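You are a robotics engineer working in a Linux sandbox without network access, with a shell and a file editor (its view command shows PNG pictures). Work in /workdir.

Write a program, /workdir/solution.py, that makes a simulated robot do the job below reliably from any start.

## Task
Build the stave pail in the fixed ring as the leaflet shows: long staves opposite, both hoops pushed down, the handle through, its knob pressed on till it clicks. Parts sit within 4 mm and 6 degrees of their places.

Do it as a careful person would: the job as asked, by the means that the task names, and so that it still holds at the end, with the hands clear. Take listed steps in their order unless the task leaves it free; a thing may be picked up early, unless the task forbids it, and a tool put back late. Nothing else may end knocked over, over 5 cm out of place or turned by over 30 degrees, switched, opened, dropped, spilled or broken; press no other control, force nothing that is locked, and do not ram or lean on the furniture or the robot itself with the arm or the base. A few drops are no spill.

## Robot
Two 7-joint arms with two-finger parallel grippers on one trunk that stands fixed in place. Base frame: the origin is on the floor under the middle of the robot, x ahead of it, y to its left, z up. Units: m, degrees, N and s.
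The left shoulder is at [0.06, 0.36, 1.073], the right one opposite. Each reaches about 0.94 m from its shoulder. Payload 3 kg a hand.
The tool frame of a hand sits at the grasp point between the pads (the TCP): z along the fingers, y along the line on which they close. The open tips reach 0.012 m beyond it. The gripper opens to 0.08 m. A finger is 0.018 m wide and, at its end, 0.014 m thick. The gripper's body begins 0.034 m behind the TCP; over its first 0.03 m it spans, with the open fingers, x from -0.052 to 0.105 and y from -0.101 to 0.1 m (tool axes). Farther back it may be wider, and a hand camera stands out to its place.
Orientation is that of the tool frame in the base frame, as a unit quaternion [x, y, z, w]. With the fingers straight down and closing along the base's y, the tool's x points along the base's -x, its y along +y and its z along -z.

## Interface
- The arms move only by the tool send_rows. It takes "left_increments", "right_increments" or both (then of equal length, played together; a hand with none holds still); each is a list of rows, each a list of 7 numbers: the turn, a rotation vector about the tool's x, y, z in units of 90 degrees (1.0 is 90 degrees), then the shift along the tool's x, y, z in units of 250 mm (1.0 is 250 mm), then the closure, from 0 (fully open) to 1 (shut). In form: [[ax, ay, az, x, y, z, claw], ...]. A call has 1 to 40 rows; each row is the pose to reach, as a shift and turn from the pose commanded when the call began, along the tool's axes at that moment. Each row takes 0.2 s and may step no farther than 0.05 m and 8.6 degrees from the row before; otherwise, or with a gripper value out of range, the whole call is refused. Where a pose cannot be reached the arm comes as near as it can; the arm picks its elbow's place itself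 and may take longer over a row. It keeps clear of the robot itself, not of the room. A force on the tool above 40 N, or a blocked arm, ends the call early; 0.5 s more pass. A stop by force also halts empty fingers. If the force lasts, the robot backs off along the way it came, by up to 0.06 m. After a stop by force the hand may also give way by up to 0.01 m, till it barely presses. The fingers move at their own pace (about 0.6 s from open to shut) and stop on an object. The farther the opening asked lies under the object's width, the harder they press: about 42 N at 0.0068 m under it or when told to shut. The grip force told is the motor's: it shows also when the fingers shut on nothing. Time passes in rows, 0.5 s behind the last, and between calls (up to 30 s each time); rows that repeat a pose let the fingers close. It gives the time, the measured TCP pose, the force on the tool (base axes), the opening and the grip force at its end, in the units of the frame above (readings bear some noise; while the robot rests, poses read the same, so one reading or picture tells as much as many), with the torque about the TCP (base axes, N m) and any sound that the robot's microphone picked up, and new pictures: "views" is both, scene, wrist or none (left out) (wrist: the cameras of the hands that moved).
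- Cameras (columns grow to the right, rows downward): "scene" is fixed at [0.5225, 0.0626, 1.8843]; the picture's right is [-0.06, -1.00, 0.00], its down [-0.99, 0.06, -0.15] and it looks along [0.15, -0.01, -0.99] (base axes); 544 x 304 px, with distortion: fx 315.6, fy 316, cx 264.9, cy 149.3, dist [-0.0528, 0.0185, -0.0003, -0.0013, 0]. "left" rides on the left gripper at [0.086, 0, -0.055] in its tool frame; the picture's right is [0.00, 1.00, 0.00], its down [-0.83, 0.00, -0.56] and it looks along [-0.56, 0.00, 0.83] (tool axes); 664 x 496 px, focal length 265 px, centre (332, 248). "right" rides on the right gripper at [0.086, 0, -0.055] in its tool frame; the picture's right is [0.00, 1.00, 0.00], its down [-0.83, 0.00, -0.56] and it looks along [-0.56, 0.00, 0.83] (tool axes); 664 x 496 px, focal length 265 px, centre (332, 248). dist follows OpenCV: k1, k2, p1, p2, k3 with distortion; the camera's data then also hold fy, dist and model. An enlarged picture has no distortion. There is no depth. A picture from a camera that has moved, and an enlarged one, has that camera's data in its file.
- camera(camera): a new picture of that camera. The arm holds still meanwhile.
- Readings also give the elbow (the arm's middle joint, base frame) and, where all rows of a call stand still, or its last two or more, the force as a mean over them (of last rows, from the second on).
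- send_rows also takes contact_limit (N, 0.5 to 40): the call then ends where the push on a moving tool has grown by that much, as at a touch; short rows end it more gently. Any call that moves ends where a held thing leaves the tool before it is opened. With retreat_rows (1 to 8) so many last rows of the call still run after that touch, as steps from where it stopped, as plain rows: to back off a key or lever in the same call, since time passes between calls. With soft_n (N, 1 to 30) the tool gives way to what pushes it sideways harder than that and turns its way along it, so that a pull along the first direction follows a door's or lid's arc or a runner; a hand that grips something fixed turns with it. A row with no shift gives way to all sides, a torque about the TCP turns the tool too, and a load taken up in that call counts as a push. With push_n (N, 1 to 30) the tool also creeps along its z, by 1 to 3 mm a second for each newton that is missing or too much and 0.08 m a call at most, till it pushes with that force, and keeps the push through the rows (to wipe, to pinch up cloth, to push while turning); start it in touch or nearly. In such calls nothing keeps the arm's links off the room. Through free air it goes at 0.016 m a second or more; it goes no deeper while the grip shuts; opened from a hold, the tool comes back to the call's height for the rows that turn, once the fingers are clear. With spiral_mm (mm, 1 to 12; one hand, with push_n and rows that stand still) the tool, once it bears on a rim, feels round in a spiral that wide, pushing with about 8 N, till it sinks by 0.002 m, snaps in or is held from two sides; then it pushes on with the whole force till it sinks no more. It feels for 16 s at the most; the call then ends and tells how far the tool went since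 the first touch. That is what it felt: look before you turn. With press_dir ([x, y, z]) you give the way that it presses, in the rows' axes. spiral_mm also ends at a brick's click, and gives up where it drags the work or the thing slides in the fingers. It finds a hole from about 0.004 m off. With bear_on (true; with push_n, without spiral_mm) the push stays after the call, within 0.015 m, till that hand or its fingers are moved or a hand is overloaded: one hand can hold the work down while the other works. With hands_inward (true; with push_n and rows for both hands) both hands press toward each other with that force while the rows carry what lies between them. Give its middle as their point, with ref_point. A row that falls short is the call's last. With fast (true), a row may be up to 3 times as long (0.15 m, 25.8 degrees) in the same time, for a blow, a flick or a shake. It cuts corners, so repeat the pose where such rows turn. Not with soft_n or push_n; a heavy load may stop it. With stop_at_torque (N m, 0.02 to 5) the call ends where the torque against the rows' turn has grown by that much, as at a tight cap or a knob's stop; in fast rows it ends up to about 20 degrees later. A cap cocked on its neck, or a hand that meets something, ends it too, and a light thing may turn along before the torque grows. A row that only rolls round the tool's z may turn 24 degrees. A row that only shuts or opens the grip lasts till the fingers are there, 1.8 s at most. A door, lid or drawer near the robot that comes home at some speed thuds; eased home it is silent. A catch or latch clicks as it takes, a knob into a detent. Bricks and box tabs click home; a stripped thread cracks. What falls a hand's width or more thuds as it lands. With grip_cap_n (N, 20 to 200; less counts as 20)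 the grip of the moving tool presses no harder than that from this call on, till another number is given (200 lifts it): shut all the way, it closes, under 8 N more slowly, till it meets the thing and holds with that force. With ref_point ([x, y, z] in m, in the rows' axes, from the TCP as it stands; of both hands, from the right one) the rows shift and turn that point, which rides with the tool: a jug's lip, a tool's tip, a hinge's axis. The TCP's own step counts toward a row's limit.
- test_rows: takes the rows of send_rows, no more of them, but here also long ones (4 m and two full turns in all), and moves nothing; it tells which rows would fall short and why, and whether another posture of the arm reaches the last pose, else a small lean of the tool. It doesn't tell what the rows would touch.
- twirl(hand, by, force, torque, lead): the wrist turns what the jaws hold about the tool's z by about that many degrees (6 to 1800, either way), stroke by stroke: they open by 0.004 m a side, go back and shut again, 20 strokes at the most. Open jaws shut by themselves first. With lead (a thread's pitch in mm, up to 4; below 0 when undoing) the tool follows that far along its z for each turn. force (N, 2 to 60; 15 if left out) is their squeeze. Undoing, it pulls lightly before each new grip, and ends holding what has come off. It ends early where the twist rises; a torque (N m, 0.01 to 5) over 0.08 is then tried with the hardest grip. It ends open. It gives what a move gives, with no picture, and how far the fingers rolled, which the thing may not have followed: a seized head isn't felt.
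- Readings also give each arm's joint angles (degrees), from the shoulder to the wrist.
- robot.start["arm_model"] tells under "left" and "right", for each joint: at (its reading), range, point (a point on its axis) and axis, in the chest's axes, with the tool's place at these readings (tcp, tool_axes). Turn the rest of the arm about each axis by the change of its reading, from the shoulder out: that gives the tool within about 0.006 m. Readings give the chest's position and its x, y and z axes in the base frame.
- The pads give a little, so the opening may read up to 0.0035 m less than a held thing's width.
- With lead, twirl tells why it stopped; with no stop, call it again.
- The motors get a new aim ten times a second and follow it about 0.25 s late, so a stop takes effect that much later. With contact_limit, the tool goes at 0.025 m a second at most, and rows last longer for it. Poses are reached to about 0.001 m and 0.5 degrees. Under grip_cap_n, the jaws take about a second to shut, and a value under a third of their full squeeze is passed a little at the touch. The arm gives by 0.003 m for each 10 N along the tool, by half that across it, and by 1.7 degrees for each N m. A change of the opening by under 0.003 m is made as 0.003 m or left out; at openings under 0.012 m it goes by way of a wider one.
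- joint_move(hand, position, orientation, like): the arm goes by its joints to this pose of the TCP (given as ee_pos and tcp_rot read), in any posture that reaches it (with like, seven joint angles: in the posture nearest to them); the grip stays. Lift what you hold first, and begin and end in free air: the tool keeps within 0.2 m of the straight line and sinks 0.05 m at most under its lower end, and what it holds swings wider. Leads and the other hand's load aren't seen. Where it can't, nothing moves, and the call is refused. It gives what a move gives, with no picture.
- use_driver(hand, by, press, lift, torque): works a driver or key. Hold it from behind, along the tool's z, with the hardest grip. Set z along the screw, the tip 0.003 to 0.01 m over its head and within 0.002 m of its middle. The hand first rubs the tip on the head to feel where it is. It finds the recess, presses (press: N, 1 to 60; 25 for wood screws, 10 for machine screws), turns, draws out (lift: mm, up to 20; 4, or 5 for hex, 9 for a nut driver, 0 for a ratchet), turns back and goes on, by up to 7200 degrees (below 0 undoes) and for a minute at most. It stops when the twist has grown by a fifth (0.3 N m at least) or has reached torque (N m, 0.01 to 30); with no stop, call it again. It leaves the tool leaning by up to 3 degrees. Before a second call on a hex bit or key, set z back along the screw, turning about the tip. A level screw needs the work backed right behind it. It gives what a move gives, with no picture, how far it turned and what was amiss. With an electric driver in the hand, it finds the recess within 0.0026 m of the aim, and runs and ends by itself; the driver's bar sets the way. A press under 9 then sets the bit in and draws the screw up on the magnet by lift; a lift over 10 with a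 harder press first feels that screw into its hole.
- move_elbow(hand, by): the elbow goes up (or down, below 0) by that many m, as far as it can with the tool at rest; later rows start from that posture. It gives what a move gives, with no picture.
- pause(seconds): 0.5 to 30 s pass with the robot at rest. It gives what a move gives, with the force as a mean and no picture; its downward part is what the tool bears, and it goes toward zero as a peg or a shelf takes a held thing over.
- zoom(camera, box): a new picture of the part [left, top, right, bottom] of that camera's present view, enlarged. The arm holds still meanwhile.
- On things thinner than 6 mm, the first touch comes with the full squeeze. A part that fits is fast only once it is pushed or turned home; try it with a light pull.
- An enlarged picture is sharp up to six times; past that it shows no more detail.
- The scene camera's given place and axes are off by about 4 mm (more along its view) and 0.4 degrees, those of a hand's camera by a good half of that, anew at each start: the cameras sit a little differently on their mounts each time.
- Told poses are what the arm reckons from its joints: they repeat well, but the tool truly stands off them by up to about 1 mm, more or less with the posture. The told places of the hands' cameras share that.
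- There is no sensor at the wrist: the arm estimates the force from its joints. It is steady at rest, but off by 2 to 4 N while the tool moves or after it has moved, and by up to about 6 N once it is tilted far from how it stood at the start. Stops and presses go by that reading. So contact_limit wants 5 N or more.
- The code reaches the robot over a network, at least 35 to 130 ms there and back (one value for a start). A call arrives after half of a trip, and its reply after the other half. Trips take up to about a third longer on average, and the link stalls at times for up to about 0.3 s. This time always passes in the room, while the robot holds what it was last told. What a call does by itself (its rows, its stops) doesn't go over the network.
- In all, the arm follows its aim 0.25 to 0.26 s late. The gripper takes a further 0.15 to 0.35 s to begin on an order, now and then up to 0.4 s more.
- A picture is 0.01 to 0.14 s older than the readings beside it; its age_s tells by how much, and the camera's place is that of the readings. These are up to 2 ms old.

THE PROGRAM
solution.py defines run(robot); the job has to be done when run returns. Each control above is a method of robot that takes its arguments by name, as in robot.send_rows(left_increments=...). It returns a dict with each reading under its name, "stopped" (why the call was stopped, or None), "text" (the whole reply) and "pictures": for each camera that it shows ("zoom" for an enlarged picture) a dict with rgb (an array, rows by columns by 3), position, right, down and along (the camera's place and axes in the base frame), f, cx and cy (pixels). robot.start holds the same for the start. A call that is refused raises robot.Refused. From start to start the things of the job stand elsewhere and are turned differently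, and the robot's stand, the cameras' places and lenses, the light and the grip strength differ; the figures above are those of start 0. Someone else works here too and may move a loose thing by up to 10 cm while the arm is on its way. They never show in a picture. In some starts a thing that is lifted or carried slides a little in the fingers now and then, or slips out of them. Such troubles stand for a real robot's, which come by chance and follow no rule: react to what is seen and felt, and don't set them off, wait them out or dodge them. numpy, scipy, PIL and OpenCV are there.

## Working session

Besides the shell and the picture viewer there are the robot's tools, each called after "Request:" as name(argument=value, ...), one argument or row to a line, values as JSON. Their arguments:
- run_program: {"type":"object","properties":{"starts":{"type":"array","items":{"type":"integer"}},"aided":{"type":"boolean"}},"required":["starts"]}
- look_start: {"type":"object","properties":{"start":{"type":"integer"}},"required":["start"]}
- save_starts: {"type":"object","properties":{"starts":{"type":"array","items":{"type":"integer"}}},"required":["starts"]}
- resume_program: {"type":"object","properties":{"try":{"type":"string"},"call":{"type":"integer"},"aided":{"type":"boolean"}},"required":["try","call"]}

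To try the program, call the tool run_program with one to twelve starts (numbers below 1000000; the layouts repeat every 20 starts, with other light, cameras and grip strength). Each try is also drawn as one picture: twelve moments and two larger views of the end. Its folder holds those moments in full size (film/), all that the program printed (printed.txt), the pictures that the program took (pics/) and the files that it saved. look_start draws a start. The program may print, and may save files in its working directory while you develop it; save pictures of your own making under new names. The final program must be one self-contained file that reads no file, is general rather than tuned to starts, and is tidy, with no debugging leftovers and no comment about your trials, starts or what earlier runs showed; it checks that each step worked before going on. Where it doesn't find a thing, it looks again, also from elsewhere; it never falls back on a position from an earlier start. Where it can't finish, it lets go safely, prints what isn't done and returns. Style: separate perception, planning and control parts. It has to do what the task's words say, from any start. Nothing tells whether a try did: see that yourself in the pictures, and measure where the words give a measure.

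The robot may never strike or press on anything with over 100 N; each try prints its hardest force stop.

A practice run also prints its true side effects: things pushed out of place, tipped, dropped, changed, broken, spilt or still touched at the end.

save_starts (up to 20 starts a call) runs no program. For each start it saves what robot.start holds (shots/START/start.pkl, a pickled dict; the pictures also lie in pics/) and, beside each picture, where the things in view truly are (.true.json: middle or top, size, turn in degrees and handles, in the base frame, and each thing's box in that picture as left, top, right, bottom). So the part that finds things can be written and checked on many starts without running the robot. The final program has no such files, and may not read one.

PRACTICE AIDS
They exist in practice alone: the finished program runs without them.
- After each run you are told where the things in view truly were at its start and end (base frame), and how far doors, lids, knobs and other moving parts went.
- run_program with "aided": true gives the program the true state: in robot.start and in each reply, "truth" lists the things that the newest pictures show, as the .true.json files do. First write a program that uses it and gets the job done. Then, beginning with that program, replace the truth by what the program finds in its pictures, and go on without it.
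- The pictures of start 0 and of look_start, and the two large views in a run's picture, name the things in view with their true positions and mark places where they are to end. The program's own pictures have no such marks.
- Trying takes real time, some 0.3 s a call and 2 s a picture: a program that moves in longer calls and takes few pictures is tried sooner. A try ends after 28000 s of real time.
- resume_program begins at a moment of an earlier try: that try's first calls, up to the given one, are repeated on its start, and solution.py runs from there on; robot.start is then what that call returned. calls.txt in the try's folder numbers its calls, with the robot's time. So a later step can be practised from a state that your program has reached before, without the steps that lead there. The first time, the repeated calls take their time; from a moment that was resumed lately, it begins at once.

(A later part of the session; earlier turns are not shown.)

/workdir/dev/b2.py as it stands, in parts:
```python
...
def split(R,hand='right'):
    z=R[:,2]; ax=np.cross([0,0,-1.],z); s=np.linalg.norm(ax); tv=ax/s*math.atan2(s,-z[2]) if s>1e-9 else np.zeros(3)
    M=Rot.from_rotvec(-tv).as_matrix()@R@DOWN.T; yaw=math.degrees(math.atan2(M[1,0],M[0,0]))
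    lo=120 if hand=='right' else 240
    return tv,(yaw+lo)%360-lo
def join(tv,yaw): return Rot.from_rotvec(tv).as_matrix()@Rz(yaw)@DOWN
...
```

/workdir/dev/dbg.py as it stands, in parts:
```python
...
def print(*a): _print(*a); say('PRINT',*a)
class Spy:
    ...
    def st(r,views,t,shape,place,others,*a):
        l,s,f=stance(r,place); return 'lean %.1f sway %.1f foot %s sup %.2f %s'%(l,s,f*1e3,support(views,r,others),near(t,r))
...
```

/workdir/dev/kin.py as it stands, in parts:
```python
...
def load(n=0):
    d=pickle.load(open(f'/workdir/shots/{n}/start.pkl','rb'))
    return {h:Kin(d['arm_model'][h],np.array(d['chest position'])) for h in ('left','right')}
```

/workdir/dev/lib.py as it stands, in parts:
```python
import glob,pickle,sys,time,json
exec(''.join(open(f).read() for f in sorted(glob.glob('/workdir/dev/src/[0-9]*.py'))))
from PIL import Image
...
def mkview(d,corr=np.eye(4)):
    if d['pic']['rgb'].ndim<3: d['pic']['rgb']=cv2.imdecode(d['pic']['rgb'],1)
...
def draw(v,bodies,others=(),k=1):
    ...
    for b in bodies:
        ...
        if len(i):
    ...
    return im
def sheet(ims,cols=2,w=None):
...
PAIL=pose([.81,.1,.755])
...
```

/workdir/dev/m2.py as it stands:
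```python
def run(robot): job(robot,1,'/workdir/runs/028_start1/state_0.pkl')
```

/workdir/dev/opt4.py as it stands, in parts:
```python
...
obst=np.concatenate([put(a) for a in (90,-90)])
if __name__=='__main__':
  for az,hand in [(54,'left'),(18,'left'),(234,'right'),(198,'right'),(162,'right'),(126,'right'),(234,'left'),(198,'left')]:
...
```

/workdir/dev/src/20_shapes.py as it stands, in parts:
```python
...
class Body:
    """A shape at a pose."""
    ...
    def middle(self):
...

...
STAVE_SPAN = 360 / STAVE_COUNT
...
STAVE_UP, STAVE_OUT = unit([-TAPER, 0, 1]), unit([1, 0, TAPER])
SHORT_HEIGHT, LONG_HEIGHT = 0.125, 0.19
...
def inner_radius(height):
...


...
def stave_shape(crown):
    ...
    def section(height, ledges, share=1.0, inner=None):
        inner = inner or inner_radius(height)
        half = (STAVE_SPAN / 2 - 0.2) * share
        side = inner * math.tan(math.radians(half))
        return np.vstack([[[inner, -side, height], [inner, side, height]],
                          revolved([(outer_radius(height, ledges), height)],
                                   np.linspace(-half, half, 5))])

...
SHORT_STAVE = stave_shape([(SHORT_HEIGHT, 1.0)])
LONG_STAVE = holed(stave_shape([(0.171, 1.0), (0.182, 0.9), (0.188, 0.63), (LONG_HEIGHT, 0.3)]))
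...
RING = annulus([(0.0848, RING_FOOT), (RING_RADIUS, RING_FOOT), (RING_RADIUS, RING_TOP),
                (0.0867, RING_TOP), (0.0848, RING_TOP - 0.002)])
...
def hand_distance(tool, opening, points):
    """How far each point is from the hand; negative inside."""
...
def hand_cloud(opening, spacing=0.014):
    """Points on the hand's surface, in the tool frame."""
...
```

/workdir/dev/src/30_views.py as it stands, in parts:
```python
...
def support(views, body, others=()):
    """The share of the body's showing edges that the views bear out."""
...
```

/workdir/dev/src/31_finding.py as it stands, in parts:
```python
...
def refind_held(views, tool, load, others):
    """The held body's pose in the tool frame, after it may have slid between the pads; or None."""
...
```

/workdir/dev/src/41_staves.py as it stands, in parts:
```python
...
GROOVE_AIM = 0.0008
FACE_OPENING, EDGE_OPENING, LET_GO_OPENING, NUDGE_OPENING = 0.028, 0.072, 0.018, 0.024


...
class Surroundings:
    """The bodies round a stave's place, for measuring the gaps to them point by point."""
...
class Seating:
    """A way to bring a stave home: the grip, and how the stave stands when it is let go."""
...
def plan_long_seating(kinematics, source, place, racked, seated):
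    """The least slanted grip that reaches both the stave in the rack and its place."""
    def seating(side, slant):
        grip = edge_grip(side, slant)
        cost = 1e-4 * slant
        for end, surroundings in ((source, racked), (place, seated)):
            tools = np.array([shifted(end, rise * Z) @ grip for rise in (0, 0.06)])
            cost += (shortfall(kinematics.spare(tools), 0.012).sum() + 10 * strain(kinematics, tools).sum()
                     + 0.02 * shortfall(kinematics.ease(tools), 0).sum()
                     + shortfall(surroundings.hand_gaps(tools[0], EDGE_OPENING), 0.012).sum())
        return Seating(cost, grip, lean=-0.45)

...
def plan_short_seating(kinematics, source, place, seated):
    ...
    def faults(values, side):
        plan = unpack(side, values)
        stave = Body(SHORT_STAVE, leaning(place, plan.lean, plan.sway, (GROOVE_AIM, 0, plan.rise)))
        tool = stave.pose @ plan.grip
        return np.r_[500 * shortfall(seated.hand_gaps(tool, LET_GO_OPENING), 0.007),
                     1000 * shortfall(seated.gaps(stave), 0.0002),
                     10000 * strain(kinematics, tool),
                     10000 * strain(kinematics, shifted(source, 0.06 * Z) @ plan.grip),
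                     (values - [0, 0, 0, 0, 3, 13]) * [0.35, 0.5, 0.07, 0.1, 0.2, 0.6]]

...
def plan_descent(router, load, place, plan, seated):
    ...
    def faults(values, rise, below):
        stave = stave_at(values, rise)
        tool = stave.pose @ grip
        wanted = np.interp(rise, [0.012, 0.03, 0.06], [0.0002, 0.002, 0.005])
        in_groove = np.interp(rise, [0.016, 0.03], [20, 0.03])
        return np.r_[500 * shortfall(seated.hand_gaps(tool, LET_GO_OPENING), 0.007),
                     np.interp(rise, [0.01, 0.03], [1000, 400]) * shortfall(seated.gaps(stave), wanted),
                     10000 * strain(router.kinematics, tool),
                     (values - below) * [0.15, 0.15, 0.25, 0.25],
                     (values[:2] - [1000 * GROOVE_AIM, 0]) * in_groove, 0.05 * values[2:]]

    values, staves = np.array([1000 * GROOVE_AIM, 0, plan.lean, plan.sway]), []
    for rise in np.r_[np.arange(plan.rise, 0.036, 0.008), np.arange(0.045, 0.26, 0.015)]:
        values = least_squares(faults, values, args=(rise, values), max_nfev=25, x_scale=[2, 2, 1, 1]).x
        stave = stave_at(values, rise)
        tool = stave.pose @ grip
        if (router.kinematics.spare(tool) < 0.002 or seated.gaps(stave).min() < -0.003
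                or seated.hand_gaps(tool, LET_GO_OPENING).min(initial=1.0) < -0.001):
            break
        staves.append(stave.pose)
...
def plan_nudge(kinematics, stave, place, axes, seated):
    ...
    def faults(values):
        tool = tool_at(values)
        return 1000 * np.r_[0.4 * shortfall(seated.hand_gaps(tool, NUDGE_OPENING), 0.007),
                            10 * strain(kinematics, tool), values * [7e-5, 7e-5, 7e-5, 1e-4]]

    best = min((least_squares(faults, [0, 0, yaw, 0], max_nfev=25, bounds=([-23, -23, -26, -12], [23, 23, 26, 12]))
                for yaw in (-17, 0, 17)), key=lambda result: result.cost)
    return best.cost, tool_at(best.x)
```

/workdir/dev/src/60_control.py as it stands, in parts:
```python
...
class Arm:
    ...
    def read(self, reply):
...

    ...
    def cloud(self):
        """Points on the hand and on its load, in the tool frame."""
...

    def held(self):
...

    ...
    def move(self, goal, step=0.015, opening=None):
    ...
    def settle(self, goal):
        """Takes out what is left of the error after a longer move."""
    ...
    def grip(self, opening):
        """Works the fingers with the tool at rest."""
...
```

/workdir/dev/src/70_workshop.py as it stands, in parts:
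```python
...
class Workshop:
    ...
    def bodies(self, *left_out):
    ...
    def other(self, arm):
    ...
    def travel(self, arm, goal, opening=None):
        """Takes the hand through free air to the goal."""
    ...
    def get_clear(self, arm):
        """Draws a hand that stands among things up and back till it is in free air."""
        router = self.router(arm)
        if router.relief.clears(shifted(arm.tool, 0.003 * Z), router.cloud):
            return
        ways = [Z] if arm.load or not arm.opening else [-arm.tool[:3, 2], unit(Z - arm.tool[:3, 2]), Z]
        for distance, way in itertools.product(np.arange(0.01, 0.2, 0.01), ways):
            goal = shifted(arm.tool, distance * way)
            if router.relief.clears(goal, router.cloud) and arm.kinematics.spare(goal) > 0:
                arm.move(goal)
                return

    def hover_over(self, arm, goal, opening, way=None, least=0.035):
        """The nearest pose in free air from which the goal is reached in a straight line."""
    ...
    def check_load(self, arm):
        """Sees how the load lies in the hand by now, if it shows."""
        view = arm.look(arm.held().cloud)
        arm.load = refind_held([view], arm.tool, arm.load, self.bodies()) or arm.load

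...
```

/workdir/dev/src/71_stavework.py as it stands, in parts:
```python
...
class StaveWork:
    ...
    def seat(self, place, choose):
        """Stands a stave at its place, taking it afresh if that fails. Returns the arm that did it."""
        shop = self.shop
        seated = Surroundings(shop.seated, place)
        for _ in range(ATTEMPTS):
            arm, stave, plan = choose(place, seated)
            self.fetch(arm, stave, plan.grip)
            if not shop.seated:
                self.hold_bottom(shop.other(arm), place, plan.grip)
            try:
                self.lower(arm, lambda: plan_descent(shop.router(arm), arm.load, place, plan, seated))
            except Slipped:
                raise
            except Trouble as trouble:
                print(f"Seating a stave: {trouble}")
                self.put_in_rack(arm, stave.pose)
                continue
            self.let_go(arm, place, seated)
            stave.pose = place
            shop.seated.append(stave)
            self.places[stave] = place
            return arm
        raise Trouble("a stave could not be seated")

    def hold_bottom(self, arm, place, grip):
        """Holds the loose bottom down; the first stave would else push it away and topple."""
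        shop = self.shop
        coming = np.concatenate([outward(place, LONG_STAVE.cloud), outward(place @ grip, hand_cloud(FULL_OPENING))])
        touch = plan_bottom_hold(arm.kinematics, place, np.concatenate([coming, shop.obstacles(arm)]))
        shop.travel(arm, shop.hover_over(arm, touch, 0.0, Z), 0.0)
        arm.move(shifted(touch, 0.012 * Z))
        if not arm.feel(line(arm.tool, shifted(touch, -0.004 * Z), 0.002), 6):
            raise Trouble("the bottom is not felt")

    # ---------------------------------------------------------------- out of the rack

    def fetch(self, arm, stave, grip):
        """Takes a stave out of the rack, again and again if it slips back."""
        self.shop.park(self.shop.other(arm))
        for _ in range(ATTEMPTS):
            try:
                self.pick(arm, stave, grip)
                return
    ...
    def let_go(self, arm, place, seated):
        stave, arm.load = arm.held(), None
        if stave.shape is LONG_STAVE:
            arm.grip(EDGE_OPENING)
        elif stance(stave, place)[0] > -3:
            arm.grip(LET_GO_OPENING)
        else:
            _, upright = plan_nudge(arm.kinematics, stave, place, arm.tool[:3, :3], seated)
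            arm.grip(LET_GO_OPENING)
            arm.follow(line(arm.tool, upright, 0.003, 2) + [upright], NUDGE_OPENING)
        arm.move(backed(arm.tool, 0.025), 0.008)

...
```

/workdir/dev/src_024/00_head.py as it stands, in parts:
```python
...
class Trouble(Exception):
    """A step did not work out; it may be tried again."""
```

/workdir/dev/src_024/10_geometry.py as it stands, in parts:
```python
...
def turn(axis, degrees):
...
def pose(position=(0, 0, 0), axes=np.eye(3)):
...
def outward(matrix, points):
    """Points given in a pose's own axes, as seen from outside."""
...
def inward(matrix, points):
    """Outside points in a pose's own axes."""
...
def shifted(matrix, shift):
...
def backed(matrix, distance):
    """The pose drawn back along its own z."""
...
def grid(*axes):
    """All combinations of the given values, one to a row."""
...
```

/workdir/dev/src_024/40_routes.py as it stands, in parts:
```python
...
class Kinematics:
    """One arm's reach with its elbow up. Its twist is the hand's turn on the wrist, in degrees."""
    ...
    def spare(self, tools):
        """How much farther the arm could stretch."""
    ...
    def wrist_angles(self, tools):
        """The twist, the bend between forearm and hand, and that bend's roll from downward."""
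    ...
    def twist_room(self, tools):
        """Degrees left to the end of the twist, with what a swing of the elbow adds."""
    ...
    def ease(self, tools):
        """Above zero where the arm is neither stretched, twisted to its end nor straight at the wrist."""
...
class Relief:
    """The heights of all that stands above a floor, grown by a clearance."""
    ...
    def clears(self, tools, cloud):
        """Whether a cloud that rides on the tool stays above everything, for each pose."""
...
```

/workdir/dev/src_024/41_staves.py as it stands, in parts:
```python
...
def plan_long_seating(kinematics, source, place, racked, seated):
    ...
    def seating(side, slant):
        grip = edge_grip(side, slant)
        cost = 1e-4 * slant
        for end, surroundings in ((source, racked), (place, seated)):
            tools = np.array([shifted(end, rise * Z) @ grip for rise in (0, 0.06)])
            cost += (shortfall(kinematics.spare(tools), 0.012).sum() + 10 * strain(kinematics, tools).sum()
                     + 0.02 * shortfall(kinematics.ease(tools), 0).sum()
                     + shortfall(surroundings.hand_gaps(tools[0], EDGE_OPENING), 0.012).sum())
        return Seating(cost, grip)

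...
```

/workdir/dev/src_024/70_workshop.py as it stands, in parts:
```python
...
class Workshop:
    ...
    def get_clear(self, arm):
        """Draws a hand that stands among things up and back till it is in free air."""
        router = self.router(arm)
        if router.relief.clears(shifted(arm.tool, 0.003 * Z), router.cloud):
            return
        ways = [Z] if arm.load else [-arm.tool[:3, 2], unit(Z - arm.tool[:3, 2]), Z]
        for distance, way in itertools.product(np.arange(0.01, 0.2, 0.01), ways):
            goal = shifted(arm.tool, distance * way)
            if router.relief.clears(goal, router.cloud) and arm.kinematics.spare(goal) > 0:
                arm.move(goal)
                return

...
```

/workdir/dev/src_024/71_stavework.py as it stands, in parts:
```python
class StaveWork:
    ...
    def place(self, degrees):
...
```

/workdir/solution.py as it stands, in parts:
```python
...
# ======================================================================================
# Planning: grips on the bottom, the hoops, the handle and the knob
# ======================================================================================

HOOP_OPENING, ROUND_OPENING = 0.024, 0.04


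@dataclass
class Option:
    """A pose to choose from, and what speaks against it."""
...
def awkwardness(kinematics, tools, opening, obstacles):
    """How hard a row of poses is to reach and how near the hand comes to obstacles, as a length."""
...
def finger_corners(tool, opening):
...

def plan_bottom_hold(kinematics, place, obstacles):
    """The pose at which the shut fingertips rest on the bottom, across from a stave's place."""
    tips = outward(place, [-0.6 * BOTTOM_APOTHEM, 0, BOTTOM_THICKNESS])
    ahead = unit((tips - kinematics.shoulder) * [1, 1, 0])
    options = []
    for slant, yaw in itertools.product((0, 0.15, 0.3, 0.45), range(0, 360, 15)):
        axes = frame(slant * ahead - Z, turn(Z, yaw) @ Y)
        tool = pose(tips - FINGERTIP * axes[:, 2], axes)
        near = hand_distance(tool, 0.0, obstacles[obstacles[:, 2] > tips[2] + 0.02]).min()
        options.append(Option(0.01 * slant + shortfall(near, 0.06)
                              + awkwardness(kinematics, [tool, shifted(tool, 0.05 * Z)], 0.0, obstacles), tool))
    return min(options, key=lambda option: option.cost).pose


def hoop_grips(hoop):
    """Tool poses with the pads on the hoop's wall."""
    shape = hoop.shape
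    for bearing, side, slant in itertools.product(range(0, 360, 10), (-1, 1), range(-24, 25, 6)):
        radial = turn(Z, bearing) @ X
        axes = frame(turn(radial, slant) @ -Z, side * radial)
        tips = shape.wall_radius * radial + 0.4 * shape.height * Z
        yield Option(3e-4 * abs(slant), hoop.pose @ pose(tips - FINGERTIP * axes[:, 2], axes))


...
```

```bash
cd /workdir; python3 - <<'EOF'
p='dev/src/42_loose.py'; s=open(p).read()
i=s.index('def plan_bottom_hold'); j=s.index('def hoop_grips')
s=s[:i]+'''def plan_guard(kinematics, place, obstacles):
    """The pose at which the shut fingertips touch the inner face of a long stave at its place."""
    tips = finger_corners(np.eye(4), 0.0)
    tips = tips[tips[:, 2] > 0]
    stave = outward(place, LONG_STAVE.cloud)
    options = []
    for height, bearing, dip, roll in itertools.product((0.11, 0.135), range(-60, 61, 15), range(15, 61, 15),
                                                        range(0, 360, 30)):
        axes = turn(Z, bearing) @ turn(Y, 90 + dip) @ turn(Z, roll)
        foremost = max(tips @ axes.T, key=lambda tip: tip @ STAVE_OUT)
        tool = place @ pose([inner_radius(height), 0, height] - foremost, axes)
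        tools = np.array([tool, shifted(tool, -0.03 * place[:3, 0])])
        if kinematics.ease(tools).min() > 0:
            far = stave[np.linalg.norm(stave - tool[:3, 3], axis=1) > 0.035]
            options.append(Option(1e-5 * abs(bearing)
                                  + awkwardness(kinematics, tools, 0.0, np.concatenate([obstacles, far])), tool))
    if not options:
        raise Trouble("the other hand cannot reach the stave")
    return min(options, key=lambda option: option.cost).pose


'''+s[j:]
s=s.replace("# Planning: grips on the bottom, the hoops, the handle and the knob","# Planning: fingertip touches, and grips on the hoops, the handle and the knob")
open(p,'w').write(s)
EOF
cat > /tmp/a.py <<'EOF'
exec(open('/workdir/dev/lib.py').read())
S=pickle.load(open('/workdir/runs/028_start1/state_0.pkl','rb')); K=[]
for t in S['arms']:
    k=Kinematics.__new__(Kinematics); k.__dict__=t[3]; K.append(k)
racked=[Body(globals()[n],p) for n,p in S['racked']]; seated=[]
for az,g in ((-90,0),(90,1)):
    P=PAIL@pose(axes=turn(Z,az)); st=min([b for b in racked if b.shape is LONG_STAVE],key=lambda b:b.middle[1]); racked.remove(st)
    pl=plan_long_seating(K[1-g],st.pose,P,Surroundings(racked,st.pose),Surroundings(seated,P))
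    ob=np.concatenate([outward(P@pl.grip,hand_cloud(.08)),Body(RING,PAIL).cloud]+[b.cloud for b in racked+seated]); t=time.time()
    T=plan_guard(K[g],P,ob); print(time.time()-t,T[:3,3],'z',T[:3,2],'x',T[:3,0],K[g].spare(T),K[g].wrist_angles(T),K[g].twist_room(T),'gap',hand_distance(T,0,ob).min(), hand_distance(T,0,outward(P,LONG_STAVE.cloud)).min())
    rel=Relief(.771,np.r_[ob,outward(P,LONG_STAVE.cloud)]); print([(d,bool(rel.clears(shifted(T,-d*P[:3,0]),hand_cloud(0))),bool(rel.clears(backed(T,d),hand_cloud(0)))) for d in (.02,.03,.04,.06,.08)])
    seated.append(Body(LONG_STAVE,P))
EOF
python3 /tmp/a.py
```

```text
1.0738916397094727 [0.82 0.05 0.85] z [ 0.   -0.97 -0.26] x [ 0.5  -0.22  0.84] 0.02249119617528017 (np.float64(90.93284378673545), np.float64(73.564027231705), np.float64(82.67386114180954)) 34.51722320713211 gap 0.022189301072860212 0.0036702069347090737
[(0.02, False, False), (0.03, True, True), (0.04, True, True), (0.06, True, True), (0.08, True, True)]
0.6443965435028076 [0.8  0.14 0.89] z [ 0.35  0.61 -0.71] x [-0.57  0.74  0.35] 0.016534478852413992 (np.float64(-63.712741874446415), np.float64(26.667557892091903), np.float64(45.02825233378617)) 58.961163416972155 gap 0.003337684492061012 0.007906811889979071
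[(0.02, False, False), (0.03, False, False), (0.04, False, False), (0.06, False, False), (0.08, False, True)]
```

```bash
cd /workdir; python3 - <<'EOF'
p='dev/src/42_loose.py'; s=open(p).read()
s=s.replace('''itertools.product((0.11, 0.135), range(-60, 61, 15), range(15, 61, 15),
                                                        range(0, 360, 30)):''','''itertools.product((0.11, 0.135), range(-80, 81, 10), range(10, 61, 10),
                                                        range(0, 360, 20)):''')
open(p,'w').write(s)
EOF
python3 /tmp/a.py
```

```text
3.8761675357818604 [0.82 0.05 0.85] z [ 0.   -0.98 -0.17] x [ 0.34 -0.16  0.93] 0.016912667497545608 (np.float64(80.35259457421895), np.float64(76.68433918912064), np.float64(86.66291763419916)) 42.49415903670581 gap 0.03219128858318095 0.0023435679399510558
[(0.02, False, False), (0.03, True, True), (0.04, True, True), (0.06, True, True), (0.08, True, True)]
2.7210278511047363 [0.8  0.15 0.86] z [ 0.93  0.16 -0.34] x [0.34 0.06 0.94] 0.02345675285956028 (np.float64(81.48593690696813), np.float64(26.531056381735723), np.float64(118.9727189804351)) 134.5027326005346 gap 0.002421108497446256 -0.0010337926161113706
[(0.02, False, False), (0.03, False, False), (0.04, False, False), (0.06, False, False), (0.08, False, True)]
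```

```bash
cd /workdir; cat > /tmp/a.py <<'EOF'
exec(open('/workdir/dev/lib.py').read())
S=pickle.load(open('/workdir/runs/028_start1/state_0.pkl','rb')); K=[]
for t in S['arms']:
    k=Kinematics.__new__(Kinematics); k.__dict__=t[3]; K.append(k)
for order in (((-90,0),(90,1)),((90,1),(-90,0))):
  racked=[Body(globals()[n],p) for n,p in S['racked']]; seated=[]
  for az,g in order:
    P=PAIL@pose(axes=turn(Z,az)); st=min([b for b in racked if b.shape is LONG_STAVE],key=lambda b:-az*b.middle[1]); racked.remove(st)
    pl=plan_long_seating(K[1-g],st.pose,P,Surroundings(racked,st.pose),Surroundings(seated,P))
    parts=[outward(P@pl.grip,hand_cloud(.08)),Body(RING,PAIL).cloud]+[b.cloud for b in seated+racked]; ob=np.concatenate(parts); t=time.time()
    T=plan_guard(K[g],P,ob); print(az,'cost %.4f'%pl.cost,(P@pl.grip)[:3,2],T[:3,3],'z',T[:3,2],'x',T[:3,0],'%.3f'%K[g].spare(T),np.array(K[g].wrist_angles(T)),'gap',np.array([hand_distance(T,0,o).min() for o in parts[:3]+[outward(P,LONG_STAVE.cloud)]])*1e3)
    rel=Relief(.771,np.r_[ob,outward(P,LONG_STAVE.cloud)]); print([(d,bool(rel.clears(shifted(T,-d*P[:3,0]),hand_cloud(0))),bool(rel.clears(backed(T,d),hand_cloud(0)))) for d in (.02,.03,.04,.06,.08)])
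    seated.append(Body(LONG_STAVE,P))
EOF
python3 /tmp/a.py
```

```text
-90 cost 0.0271 [-0.    0.57 -0.82] [0.82 0.05 0.85] z [ 0.   -0.98 -0.17] x [ 0.34 -0.16  0.93] 0.017 [80.35 76.68 86.66] gap [ 32.19  37.16 317.88   2.34]
[(0.02, False, False), (0.03, True, True), (0.04, True, True), (0.06, True, True), (0.08, True, True)]
90 cost 0.0110 [-0.   -0.96 -0.29] [0.8  0.15 0.86] z [ 0.93  0.16 -0.34] x [0.34 0.06 0.94] 0.023 [ 81.49  26.53 118.97] gap [ 2.42 56.56  5.   -1.03]
[(0.02, False, False), (0.03, False, False), (0.04, False, False), (0.06, False, False), (0.08, False, True)]
90 cost 0.0110 [-0.   -0.96 -0.29] [0.8  0.14 0.88] z [ 0.3   0.81 -0.5 ] x [-0.73  0.53  0.43] 0.015 [-33.56  33.44  79.18] gap [ 22.77  47.08 165.23   8.54]
[(0.02, True, False), (0.03, True, True), (0.04, True, True), (0.06, True, True), (0.08, True, True)]
-90 cost 0.0271 [-0.    0.57 -0.82] [0.8  0.05 0.89] z [ 0.25 -0.43 -0.87] x [-0.22 -0.9   0.38] 0.082 [75.7  32.73 35.62] gap [ -3.8  109.73  26.12   2.85]
[(0.02, False, False), (0.03, False, False), (0.04, False, False), (0.06, False, False), (0.08, False, True)]
```

```bash
cd /workdir; cat > /tmp/a.py <<'EOF'
import sys,glob
src=''.join(open(f).read() for f in sorted(glob.glob('/workdir/dev/src/[0-9]*.py')))
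lib=open('/workdir/dev/lib.py').read().split('\n'); lib='\n'.join(l for l in lib if not l.startswith('exec('))
for half in (0.2,0.35,0.5):
    G={'__name__':'__main__'}; exec(src.replace('(STAVE_SPAN / 2 - 0.2)','(STAVE_SPAN / 2 - %s)'%half),G); exec(lib,G); globals().update(G)
    B=lambda x: Body(G[x[0]],x[1]); out={}
    for run in ('024_start1','028_start1','041_start1'):
        for e in pickle.load(open(f'/workdir/runs/{run}/log.pkl','rb')):
            if e['fn']!='refind_held' or e['out'] is None: continue
            v=e['views'][-1]; tool,load,others=e['args']; view=mkview(v); load=Body(G[load[0]],e['out']); others=[B(o) for o in others]
            for k in range(2): load=refind_held([view],tool,load,others) or load
            b=Body(load.shape,tool@load.pose); t=min((x for x in v['truth'] if 'stave' in x['name']),key=lambda x:np.linalg.norm(x['centre']-b.middle))
            err=(b.middle-t['centre']+[.0002,.0004,0])@b.pose[:3,:3]*1e3
            out.setdefault(('L' if load.shape is LONG_STAVE else 'S'),[]).append(np.r_[err,support([view],b,others)])
    for k in out: print(half,k,len(out[k]),np.mean(out[k],0),np.std(out[k],0)); 
    print(np.array(out['L'])[:,0],np.array(out['L'])[:,2])
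EOF
time python3 /tmp/a.py
```

```text
0.2 L 13 [-1.02 -0.03  0.09  0.79] [0.68 0.42 0.49 0.04]
0.2 S 23 [-0.09  0.14  0.12  0.8 ] [0.33 1.1  1.43 0.12]
[-0.77 -0.74 -1.17 -0.42 -0.35  0.54 -0.51 -1.81 -1.66 -1.37 -1.44 -1.7  -1.8 ] [-0.34 -0.65 -0.97  0.49  0.67  0.42  0.58 -0.01  0.56  0.03 -0.15  0.18  0.4 ]
0.35 L 13 [-0.94 -0.01  0.27  0.79] [0.65 0.41 0.63 0.04]
0.35 S 23 [-0.08  0.29  0.12  0.81] [0.3  1.05 0.99 0.12]
[-0.73 -0.68 -1.13 -0.39 -0.33  0.58 -0.48 -1.72 -1.27 -1.29 -1.35 -1.62 -1.74] [-0.31 -0.64 -0.94  0.89  0.98  0.93  1.1   0.07  0.84  0.07 -0.1   0.21  0.4 ]
0.5 L 13 [-0.9  -0.04  0.39  0.77] [0.64 0.45 0.78 0.05]
0.5 S 23 [-0.08  0.39  0.11  0.81] [0.28 1.   0.79 0.12]
[-0.69 -0.65 -1.12 -0.38 -0.31  0.6  -0.45 -1.67 -1.21 -1.28 -1.29 -1.57 -1.68] [-0.31 -0.64 -0.94  1.21  1.46  1.21  1.59  0.06  0.85  0.06 -0.12  0.23  0.4 ]
real	0m37.985s
user	0m38.583s
sys	0m0.236s
```

```bash
cd /workdir; rm -f pics/m.png; cat > /tmp/a.py <<'EOF'
exec(open('/workdir/dev/lib.py').read())
L=pickle.load(open('/workdir/runs/041_start1/log.pkl','rb')); ims=[]
for e in L:
    if e['fn'] in('refind_held','refind_racked') and e['views'][-1]['call'] in (94,113):
        v=mkview(e['views'][-1]); b=Body(LONG_STAVE,e['args'][0]@e['out'] if e['fn']=='refind_held' else e['out'])
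        ims.append(draw(v,[b],k=1.4)); print(inward(b.pose,v.pose[:3,3]))
sheet(ims)
EOF
python3 /tmp/a.py
```

```text
[ 0.19 -0.    0.19]
[0.17 0.   0.16]
```

View /workdir/pics/m.png

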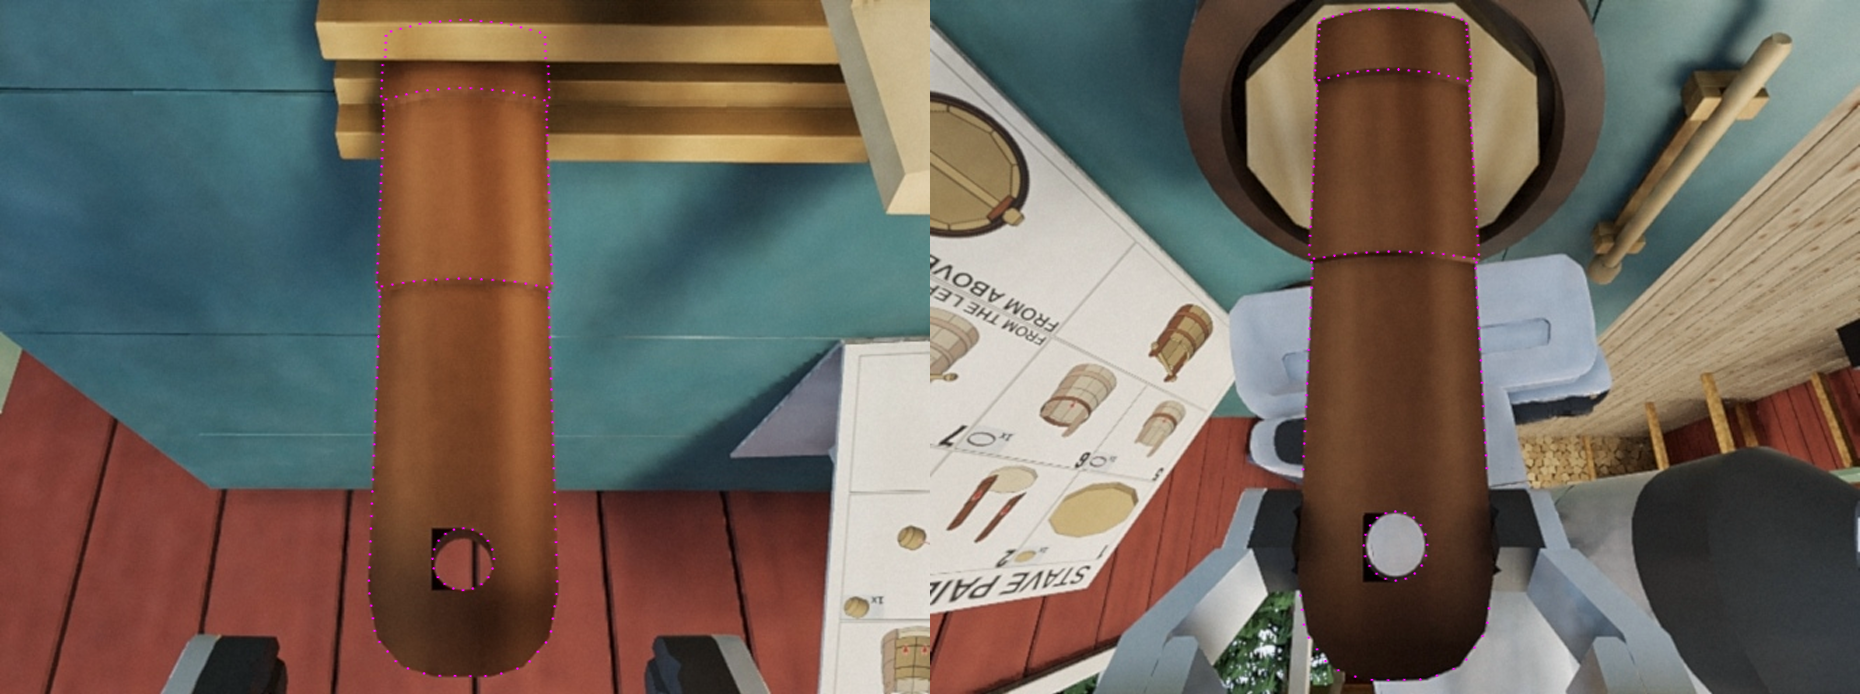

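```bash
cd /workdir; python3 - <<'EOF'
p='dev/src/42_loose.py'; s=open(p).read()
i=s.index('def plan_guard'); j=s.index('def hoop_grips')
s=s[:i]+'''def plan_guard(kinematics, place, obstacles):
    """The pose at which the shut fingertips touch the inner face of a long stave at its place."""
    tips = finger_corners(np.eye(4), 0.0)
    tips = tips[tips[:, 2] > 0]
    stave = outward(place, LONG_STAVE.cloud)
    options = []
    for height, bearing, dip, roll in itertools.product((0.1, 0.13), range(-80, 81, 10), range(10, 51, 10),
                                                        range(0, 360, 20)):
        axes = turn(Z, bearing) @ turn(Y, 90 + dip) @ turn(Z, roll)
        spot = np.array([inner_radius(height), -0.008 * math.sin(math.radians(bearing)), height])
        tool = place @ pose(spot - max(tips @ axes.T, key=lambda tip: tip @ STAVE_OUT), axes)
        aloof = shifted(tool, -GUARD_RETREAT * place[:3, 0])
        tools = np.array([tool, aloof, backed(aloof, 0.04)])
        if kinematics.ease(tools).min() > 0 and hand_distance(tool, 0.0, stave).min() > -0.0005:
            far = stave[np.linalg.norm(stave - tool[:3, 3], axis=1) > 0.035]
            options.append(Option(1e-5 * (abs(bearing) + dip)
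                                  + awkwardness(kinematics, tools, 0.0, np.concatenate([obstacles, far])), tool))
    if not options:
        raise Trouble("the other hand cannot reach the stave")
    return min(options, key=lambda option: option.cost).pose


'''+s[j:]
s=s.replace("HOOP_OPENING, ROUND_OPENING = 0.024, 0.04\n","HOOP_OPENING, ROUND_OPENING = 0.024, 0.04\nGUARD_RETREAT = 0.009\n")
open(p,'w').write(s)
EOF
cat > /tmp/a.py <<'EOF'
exec(open('/workdir/dev/lib.py').read())
S=pickle.load(open('/workdir/runs/028_start1/state_0.pkl','rb')); K=[]
for t in S['arms']:
    k=Kinematics.__new__(Kinematics); k.__dict__=t[3]; K.append(k)
for order in (((-90,0),(90,1)),((90,1),(-90,0))):
  racked=[Body(globals()[n],p) for n,p in S['racked']]; seated=[]
  for az,g in order:
    P=PAIL@pose(axes=turn(Z,az)); st=min([b for b in racked if b.shape is LONG_STAVE],key=lambda b:-az*b.middle[1]); racked.remove(st)
    pl=plan_long_seating(K[1-g],st.pose,P,Surroundings(racked,st.pose),Surroundings(seated,P))
    parts=[outward(P@pl.grip,hand_cloud(.052)),Body(RING,PAIL).cloud]+[b.cloud for b in seated+racked]; ob=np.concatenate(parts); t=time.time()
    T=plan_guard(K[g],P,ob); A=shifted(T,-.009*P[:3,0]); print(az,'t %.1f'%(time.time()-t),T[:3,3],'z',T[:3,2],'x',T[:3,0],'%.3f'%K[g].spare(T),np.array(K[g].wrist_angles(T)))
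    for Q in (T,A,backed(A,.04)): print('   gap',np.array([hand_distance(Q,0,o).min() for o in parts[:3]+[outward(P,LONG_STAVE.cloud)]])*1e3)
    rel=Relief(.771,np.r_[ob,outward(P,LONG_STAVE.cloud)]); print([(d,bool(rel.clears(backed(A,d),hand_cloud(0)))) for d in (.02,.03,.04,.06,.08)])
    seated.append(Body(LONG_STAVE,P))
EOF
python3 /tmp/a.py
```

```text
-90 t 3.6 [0.81 0.05 0.85] z [ 0.   -0.98 -0.17] x [ 0.   -0.17  0.98] 0.025 [57.49 76.33 87.45]
   gap [ 39.27  53.54 311.18   1.8 ]
   gap [ 46.52  52.08 319.27  10.67]
   gap [ 68.44  45.99 355.15  48.41]
[(0.02, True), (0.03, True), (0.04, True), (0.06, True), (0.08, True)]
90 t 2.7 [0.79 0.15 0.88] z [ 0.32  0.56 -0.77] x [-0.26  0.83  0.49] 0.016 [-90.15  29.8   35.  ]
   gap [ 7.76 88.73 18.11  1.55]
   gap [13.24 88.62 10.07 10.13]
   gap [ 25.44 121.64   4.44  29.77]
[(0.02, False), (0.03, False), (0.04, False), (0.06, False), (0.08, True)]
90 t 2.4 [0.8  0.15 0.87] z [ 0.32  0.88 -0.34] x [-0.76  0.46  0.47] 0.017 [-16.45  36.61  98.43]
   gap [ 26.2   31.55 123.65   4.7 ]
   gap [ 31.3   31.04 116.47  13.23]
   gap [42.9  36.05 92.53 43.77]
[(0.02, True), (0.03, True), (0.04, True), (0.06, True), (0.08, True)]
-90 t 4.6 [0.79 0.05 0.85] z [ 0.56 -0.66 -0.5 ] x [-0.5  -0.75  0.43] 0.115 [  0.85  26.93 118.28]
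   gap [9.77 8.76 8.75 1.35]
   gap [14.92  8.74  3.11  9.61]
   gap [17.87 31.7   9.38 35.17]
[(0.02, False), (0.03, False), (0.04, False), (0.06, False), (0.08, True)]
```

```bash
cd /workdir; cat > /tmp/a.py <<'EOF'
exec(open('/workdir/dev/lib.py').read())
S=pickle.load(open('/workdir/runs/028_start1/state_0.pkl','rb')); K=[]
for t in S['arms']:
    k=Kinematics.__new__(Kinematics); k.__dict__=t[3]; K.append(k)
rng=np.random.default_rng(0)
def best(k,P,ob,opening=0):
    tips=finger_corners(np.eye(4),opening); tips=tips[tips[:,2]>0]; stave=outward(P,LONG_STAVE.cloud); ob=ob[ob[:,2]>.76]
    def f(v):
        h,b,d,r,o=v; axes=turn(Z,b)@turn(Y,90+d)@turn(Z,r); tool=P@pose([inner_radius(h/1e3),o/1e3,h/1e3]-max(tips@axes.T,key=lambda t:t@STAVE_OUT),axes)
        al=shifted(tool,-.009*P[:3,0]); tools=np.array([tool,al,backed(al,.03),backed(al,.06)])
        if k.ease(tools).min()<0 or k.spare(tools).min()<.006 or hand_distance(tool,opening,stave).min()<-.0005: return -1,tool
        far=np.r_[ob,stave[np.linalg.norm(stave-outward(P,[inner_radius(h/1e3),o/1e3,h/1e3]),axis=1)>.04]]
        return min(hand_distance(t,opening,far).min() for t in tools),tool
    lo,hi=np.array([60,-100,0,0,-12]),np.array([180,100,80,360,12]); V=rng.uniform(lo,hi,(2500,5)); s=np.array([f(v)[0] for v in V]); out=[]
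    for i in np.argsort(-s)[:4]:
        v,c=V[i],s[i]
        for _ in range(200):
            w=np.clip(v+rng.normal(size=5)*[5,4,4,5,2],lo,hi); cw=f(w)[0]
            if cw>c: v,c=w,cw
        out.append((c,v))
    for c,v in sorted(out,key=lambda x:-x[0])[:2]: T=f(v)[1]; print('   %.1f'%(c*1e3),v,'z',T[:3,2],'x',T[:3,0],np.array(k.wrist_angles(T)))
for az,g,side,slant in ((90,1,None,None),(-90,0,None,None)):
    P=PAIL@pose(axes=turn(Z,az)); racked=[Body(globals()[n],p) for n,p in S['racked']]; st=min([b for b in racked if b.shape is LONG_STAVE],key=lambda b:-az*b.middle[1]); racked=[b for b in racked if b.shape is SHORT_STAVE]; seated=[Body(LONG_STAVE,PAIL@pose(axes=turn(Z,-az)))]
    pl=plan_long_seating(K[1-g],st.pose,P,Surroundings(racked,st.pose),Surroundings(seated,P))
    ob=np.concatenate([outward(P@pl.grip,hand_cloud(.052)),Body(RING,PAIL).cloud[::3],seated[0].cloud[::2],grid(np.arange(.6,1,.02),np.arange(-.1,.4,.02),[.761])]+[b.cloud[::6] for b in racked if b.middle[1]>-.15])
    for op in (0,.06): print(az,op); best(K[g],P,ob,op)
EOF
time python3 /tmp/a.py
```

```text
90 0
   18.1 [180.   -62.51  53.89 296.34   6.91] z [ 0.52  0.27 -0.81] x [ 0.1  -0.96 -0.26] [52.   34.27  7.37]
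   16.5 [180.   -45.08  51.86  76.19   1.85] z [ 0.44  0.44 -0.79] x [-0.82  0.56 -0.15] [-54.37  27.78  15.12]
90 0.06
   18.5 [180.   -20.09  57.61 154.07  -5.87] z [ 0.18  0.5  -0.84] x [-0.15  0.86  0.48] [-101.61   44.21   27.57]
   18.4 [180.   -45.18  60.65 129.68  -6.52] z [ 0.35  0.35 -0.87] x [-0.15  0.94  0.31] [-114.51   35.5     8.28]
-90 0
   9.2 [180.    25.25  40.05 201.79  -3.32] z [ 0.33 -0.69 -0.64] x [-0.08 -0.7   0.71] [65.27 36.55 69.08]
   5.6 [180.    34.8   29.1   86.03   3.04] z [ 0.5  -0.72 -0.49] x [ 0.8   0.6  -0.06] [-195.03   30.99  101.14]
-90 0.06
   12.6 [137.15  40.17  26.18 246.88  -1.25] z [ 0.58 -0.69 -0.44] x [-0.59 -0.73  0.35] [-16.89  30.48 123.54]
   12.1 [180.    12.1   47.75 180.87  -0.13] z [ 0.14 -0.66 -0.74] x [ 0.14 -0.73  0.67] [92.52 54.77 47.34]
real	0m35.543s
user	0m35.801s
sys	0m0.068s
```

```bash
cd /workdir; python3 - <<'EOF'
p='dev/src/42_loose.py'; s=open(p).read()
i=s.index('def plan_guard'); j=s.index('def hoop_grips')
s=s[:i]+'''def plan_guard(kinematics, place, obstacles):
    """The pose at which the shut fingertips touch the inner face of a long stave at its place."""
    tips = finger_corners(np.eye(4), 0.0)
    tips = tips[tips[:, 2] > 0]
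    stave = outward(place, LONG_STAVE.cloud)
    obstacles = obstacles[np.linalg.norm(obstacles - outward(place, LONG_HEIGHT * Z), axis=1) < 0.25]
    options = []
    for height, bearing, dip, roll in itertools.product((0.14, 0.178), range(-70, 71, 10), range(30, 61, 5),
                                                        range(0, 360, 15)):
        axes = turn(Z, bearing) @ turn(Y, 90 + dip) @ turn(Z, roll)
        spot = np.array([inner_radius(height), 0, height])
        tool = place @ pose(spot - max(tips @ axes.T, key=lambda tip: tip @ STAVE_OUT), axes)
        aloof = shifted(tool, -GUARD_RETREAT * place[:3, 0])
        tools = np.array([tool, aloof, backed(aloof, 0.03), backed(aloof, 0.06)])
        if (kinematics.ease(tools).min() > 0.3 and kinematics.spare(tools).min() > 0.006
                and hand_distance(tool, 0.0, stave).min() > -0.0005):
            far = stave[np.linalg.norm(stave - outward(place, spot), axis=1) > 0.04]
            gap = min(hand_distance(each, 0.0, np.concatenate([obstacles, far])).min() for each in tools)
            options.append(Option(1e-5 * abs(bearing) - min(gap, 0.025), tool))
    best = min(options, key=lambda option: option.cost, default=Option(math.inf, None))
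    if best.cost > -0.005:
        raise Trouble("the other hand cannot reach the stave")
    return best.pose


'''+s[j:]
open(p,'w').write(s)

p='dev/src/41_staves.py'; s=open(p).read()
s=s.replace("return Seating(cost, grip, lean=-0.45)","return Seating(cost, grip)")
s=s.replace("FACE_OPENING, EDGE_OPENING, LET_GO_OPENING, NUDGE_OPENING = 0.028, 0.072, 0.018, 0.024","FACE_OPENING, EDGE_OPENING, LET_GO_OPENING, NUDGE_OPENING = 0.028, 0.072, 0.018, 0.024\nLOOSE_EDGE_OPENING = 0.052")
s=s.replace('''        in_groove = np.interp(rise, [0.016, 0.03], [20, 0.03])
''','''        in_groove = np.interp(rise, [0.016, 0.03], [20, 0.03])
        aim = np.interp(rise, [0.003, 0.01], [0, 1000 * GROOVE_AIM])
''').replace("(values[:2] - [1000 * GROOVE_AIM, 0]) * in_groove","(values[:2] - [aim, 0]) * in_groove").replace("np.array([1000 * GROOVE_AIM, 0, plan.lean, plan.sway]), []","np.array([0, 0, plan.lean, plan.sway]), []")
s=s.replace("plan.sway, (GROOVE_AIM, 0, plan.rise))","plan.sway, plan.rise * Z)")
open(p,'w').write(s)

p='dev/src/71_stavework.py'; s=open(p).read()
s=s.replace('''            if not shop.seated:
                self.hold_bottom(shop.other(arm), place, plan.grip)
''','')
i=s.index('    def hold_bottom'); j=s.index('    # ---------------------------------------------------------------- out of the rack')
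s=s[:i]+s[j:]
s=s.replace('''        stave, arm.load = arm.held(), None
        if stave.shape is LONG_STAVE:
            arm.grip(EDGE_OPENING)
        elif stance''','''        stave = arm.held()
        if stave.shape is LONG_STAVE:
            self.let_go_guarded(arm, place)
        elif stance''')
s=s.replace('''NUDGE_OPENING)
        arm.move(backed(arm.tool, 0.025), 0.008)

    # ---------------------------------------------------------------- standing straight
''','''NUDGE_OPENING)
        arm.load = None
        arm.move(backed(arm.tool, 0.025), 0.008)

    def let_go_guarded(self, arm, place):
        """A long stave barely stands by itself; the other hand's fingertips keep it from tipping inward."""
        shop, guard = self.shop, self.shop.other(arm)
        obstacles = [outward(arm.tool, hand_cloud(LOOSE_EDGE_OPENING)), *(body.cloud for body in shop.bodies())]
        touch = plan_guard(guard.kinematics, place, np.concatenate(obstacles))
        aloof = shifted(touch, -GUARD_RETREAT * place[:3, 0])
        hover = shop.hover_over(guard, aloof, 0.0)
        shop.travel(guard, hover, 0.0)
        guard.move(aloof, 0.01)
        guard.settle(aloof)
        guard.move(shifted(touch, -0.002 * place[:3, 0]), 0.003)
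        for opening in (arm.width - 0.003, arm.width + 0.0005, LOOSE_EDGE_OPENING):
            arm.grip(opening)
        guard.move(shifted(touch, 0.001 * place[:3, 0]), 0.001)
        guard.move(aloof, 0.0004)
        guard.move(hover, 0.01)
        arm.grip(EDGE_OPENING)

    # ---------------------------------------------------------------- standing straight
''')
open(p,'w').write(s)
p='dev/src/70_workshop.py'; s=open(p).read()
s=s.replace('''        ways = [Z] if arm.load or not arm.opening else''','''        ways = [Z] if arm.load else''')
open(p,'w').write(s)
EOF
dev/b.sh dev/m2.py
```

```text
(no output)
```

Request:
resume_program(
  try="028_start1",
  call=88,
  aided=true,
)

```text
start 1: the program crashed; ended at 349 s after 138 calls; force stops 6, the hardest at 64 N; side effects: none; picture: runs/044_start1/film.png
truly, at the start (base frame, m): long stave middle [0.854, -0.263, 0.843], turned -180.0 degrees; short stave middle [0.785, -0.18, 0.81], turned -180.0 degrees; short stave middle [0.785, -0.097, 0.81], turned -180.0 degrees; short stave middle [0.717, -0.263, 0.81], turned -180.0 degrees; short stave middle [0.717, -0.18, 0.81], turned -180.0 degrees; long stave middle [0.854, -0.097, 0.843], turned -180.0 degrees; short stave middle [0.717, -0.097, 0.81], turned -180.0 degrees; short stave middle [0.649, -0.263, 0.81], turned -180.0 degrees; short stave middle [0.649, -0.18, 0.81], turned -180.0 degrees; short stave middle [0.649, -0.097, 0.81], turned -180.0 degrees; broad hoop middle [0.87, 0.335, 0.749], turned -90.0 degrees; narrow hoop middle [0.688, 0.414, 0.746], turned -86.0 degrees; pail handle middle [0.644, 0.134, 0.758], turned 0.0 degrees; handle knob middle [0.671, 0.014, 0.75], turned -19.0 degrees; pail bottom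 middle [0.81, 0.1, 0.761], turned -90.0 degrees
truly, at the end (base frame, m): long stave middle [0.811, 0.028, 0.85], turned -90.0 degrees; short stave middle [0.785, -0.18, 0.81], turned -180.0 degrees; short stave middle [0.785, -0.097, 0.81], turned -180.0 degrees; short stave middle [0.717, -0.263, 0.81], turned -180.0 degrees; short stave middle [0.717, -0.18, 0.81], turned -180.0 degrees; long stave middle [0.854, -0.097, 0.843], turned -180.0 degrees; short stave middle [0.722, -0.097, 0.811], turned 180.0 degrees; short stave middle [0.649, -0.263, 0.81], turned -180.0 degrees; short stave middle [0.649, -0.18, 0.81], turned -180.0 degrees; short stave middle [0.654, -0.098, 0.811], turned -180.0 degrees; broad hoop middle [0.87, 0.335, 0.749], turned -90.0 degrees; narrow hoop middle [0.688, 0.414, 0.746], turned -86.0 degrees; pail handle middle [0.644, 0.134, 0.758], turned 0.0 degrees; handle knob middle [0.671, 0.014, 0.75], turned -19.0 degrees; pail bottom middle [0.81, 0.1, 0.761], turned -90.0 degrees; leaflet middle [1.095, 0.192, 0.873], turned -84.0 degrees
e on the tool passed its limit at 51 N (the readings are from after the stop); the commanded pose is now the measured one
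Taking a stave: the left arm was stopped: stopped in row 9 (left hand): the force on the tool passed its limit at 64 N (the readings are from after the stop); the commanded pose is now the measured one
Taking a stave: the left arm was stopped: stopped in row 9 (left hand): the force on the tool passed its limit at 47 N (the readings are from after the stop); the commanded pose is now the measured one
Taking a stave: the left arm was stopped: stopped in row 9 (left hand): the force on the tool passed its limit at 49 N (the readings are from after the stop); the commanded pose is now the measured one
Taking a stave: the left arm was stopped: stopped in row 9 (left hand): the force on the tool passed its limit at 47 N (the readings are from after the stop); the commanded pose is now the measured one
real 231
Traceback (most recent call last):
  File "solution.py", line 2366, in run
    def run(robot): job(robot,1,'/workdir/runs/028_start1/state_0.pkl')
                    ~~~^^^^^^^^^^^^^^^^^^^^^^^^^^^^^^^^^^^^^^^^^^^^^^^^
  File "solution.py", line 2359, in job
    for k in range(first,min(last+1,len(steps))): say('######## step',k); steps[k](); report(R,'   =>'); save(shop,str(k))
                                                                          ~~~~~~~~^^
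  File "solution.py", line 2357, in <lambda>
    steps=[survey,lambda:StaveWork(shop).run(),lambda:HoopWork(shop,BROAD_HOOP).run(),lambda:HoopWork(shop,NARROW_HOOP).run(),handle,knob]
                         ~~~~~~~~~~~~~~~~~~~^^
  File "solution.py", line 1783, in run
    arm = self.seat(self.shop.pail @ pose(axes=turn(Z, degrees)), choose)
  File "solution.py", line 2351, in seat2
    def seat2(s,place,choose): say('=== seat',round(azimuth(place[:3,0]))); return seat(s,place,choose)
                                                                                   ~~~~^^^^^^^^^^^^^^^^
  File "solution.py", line 1822, in seat
    self.fetch(arm, stave, plan.grip)
    ~~~~~~~~~~^^^^^^^^^^^^^^^^^^^^^^^
  File "solution.py", line 1852, in fetch
    raise Trouble("a stave could not be taken from the rack")
<run_path>.Trouble: a stave could not be taken from the rack
```

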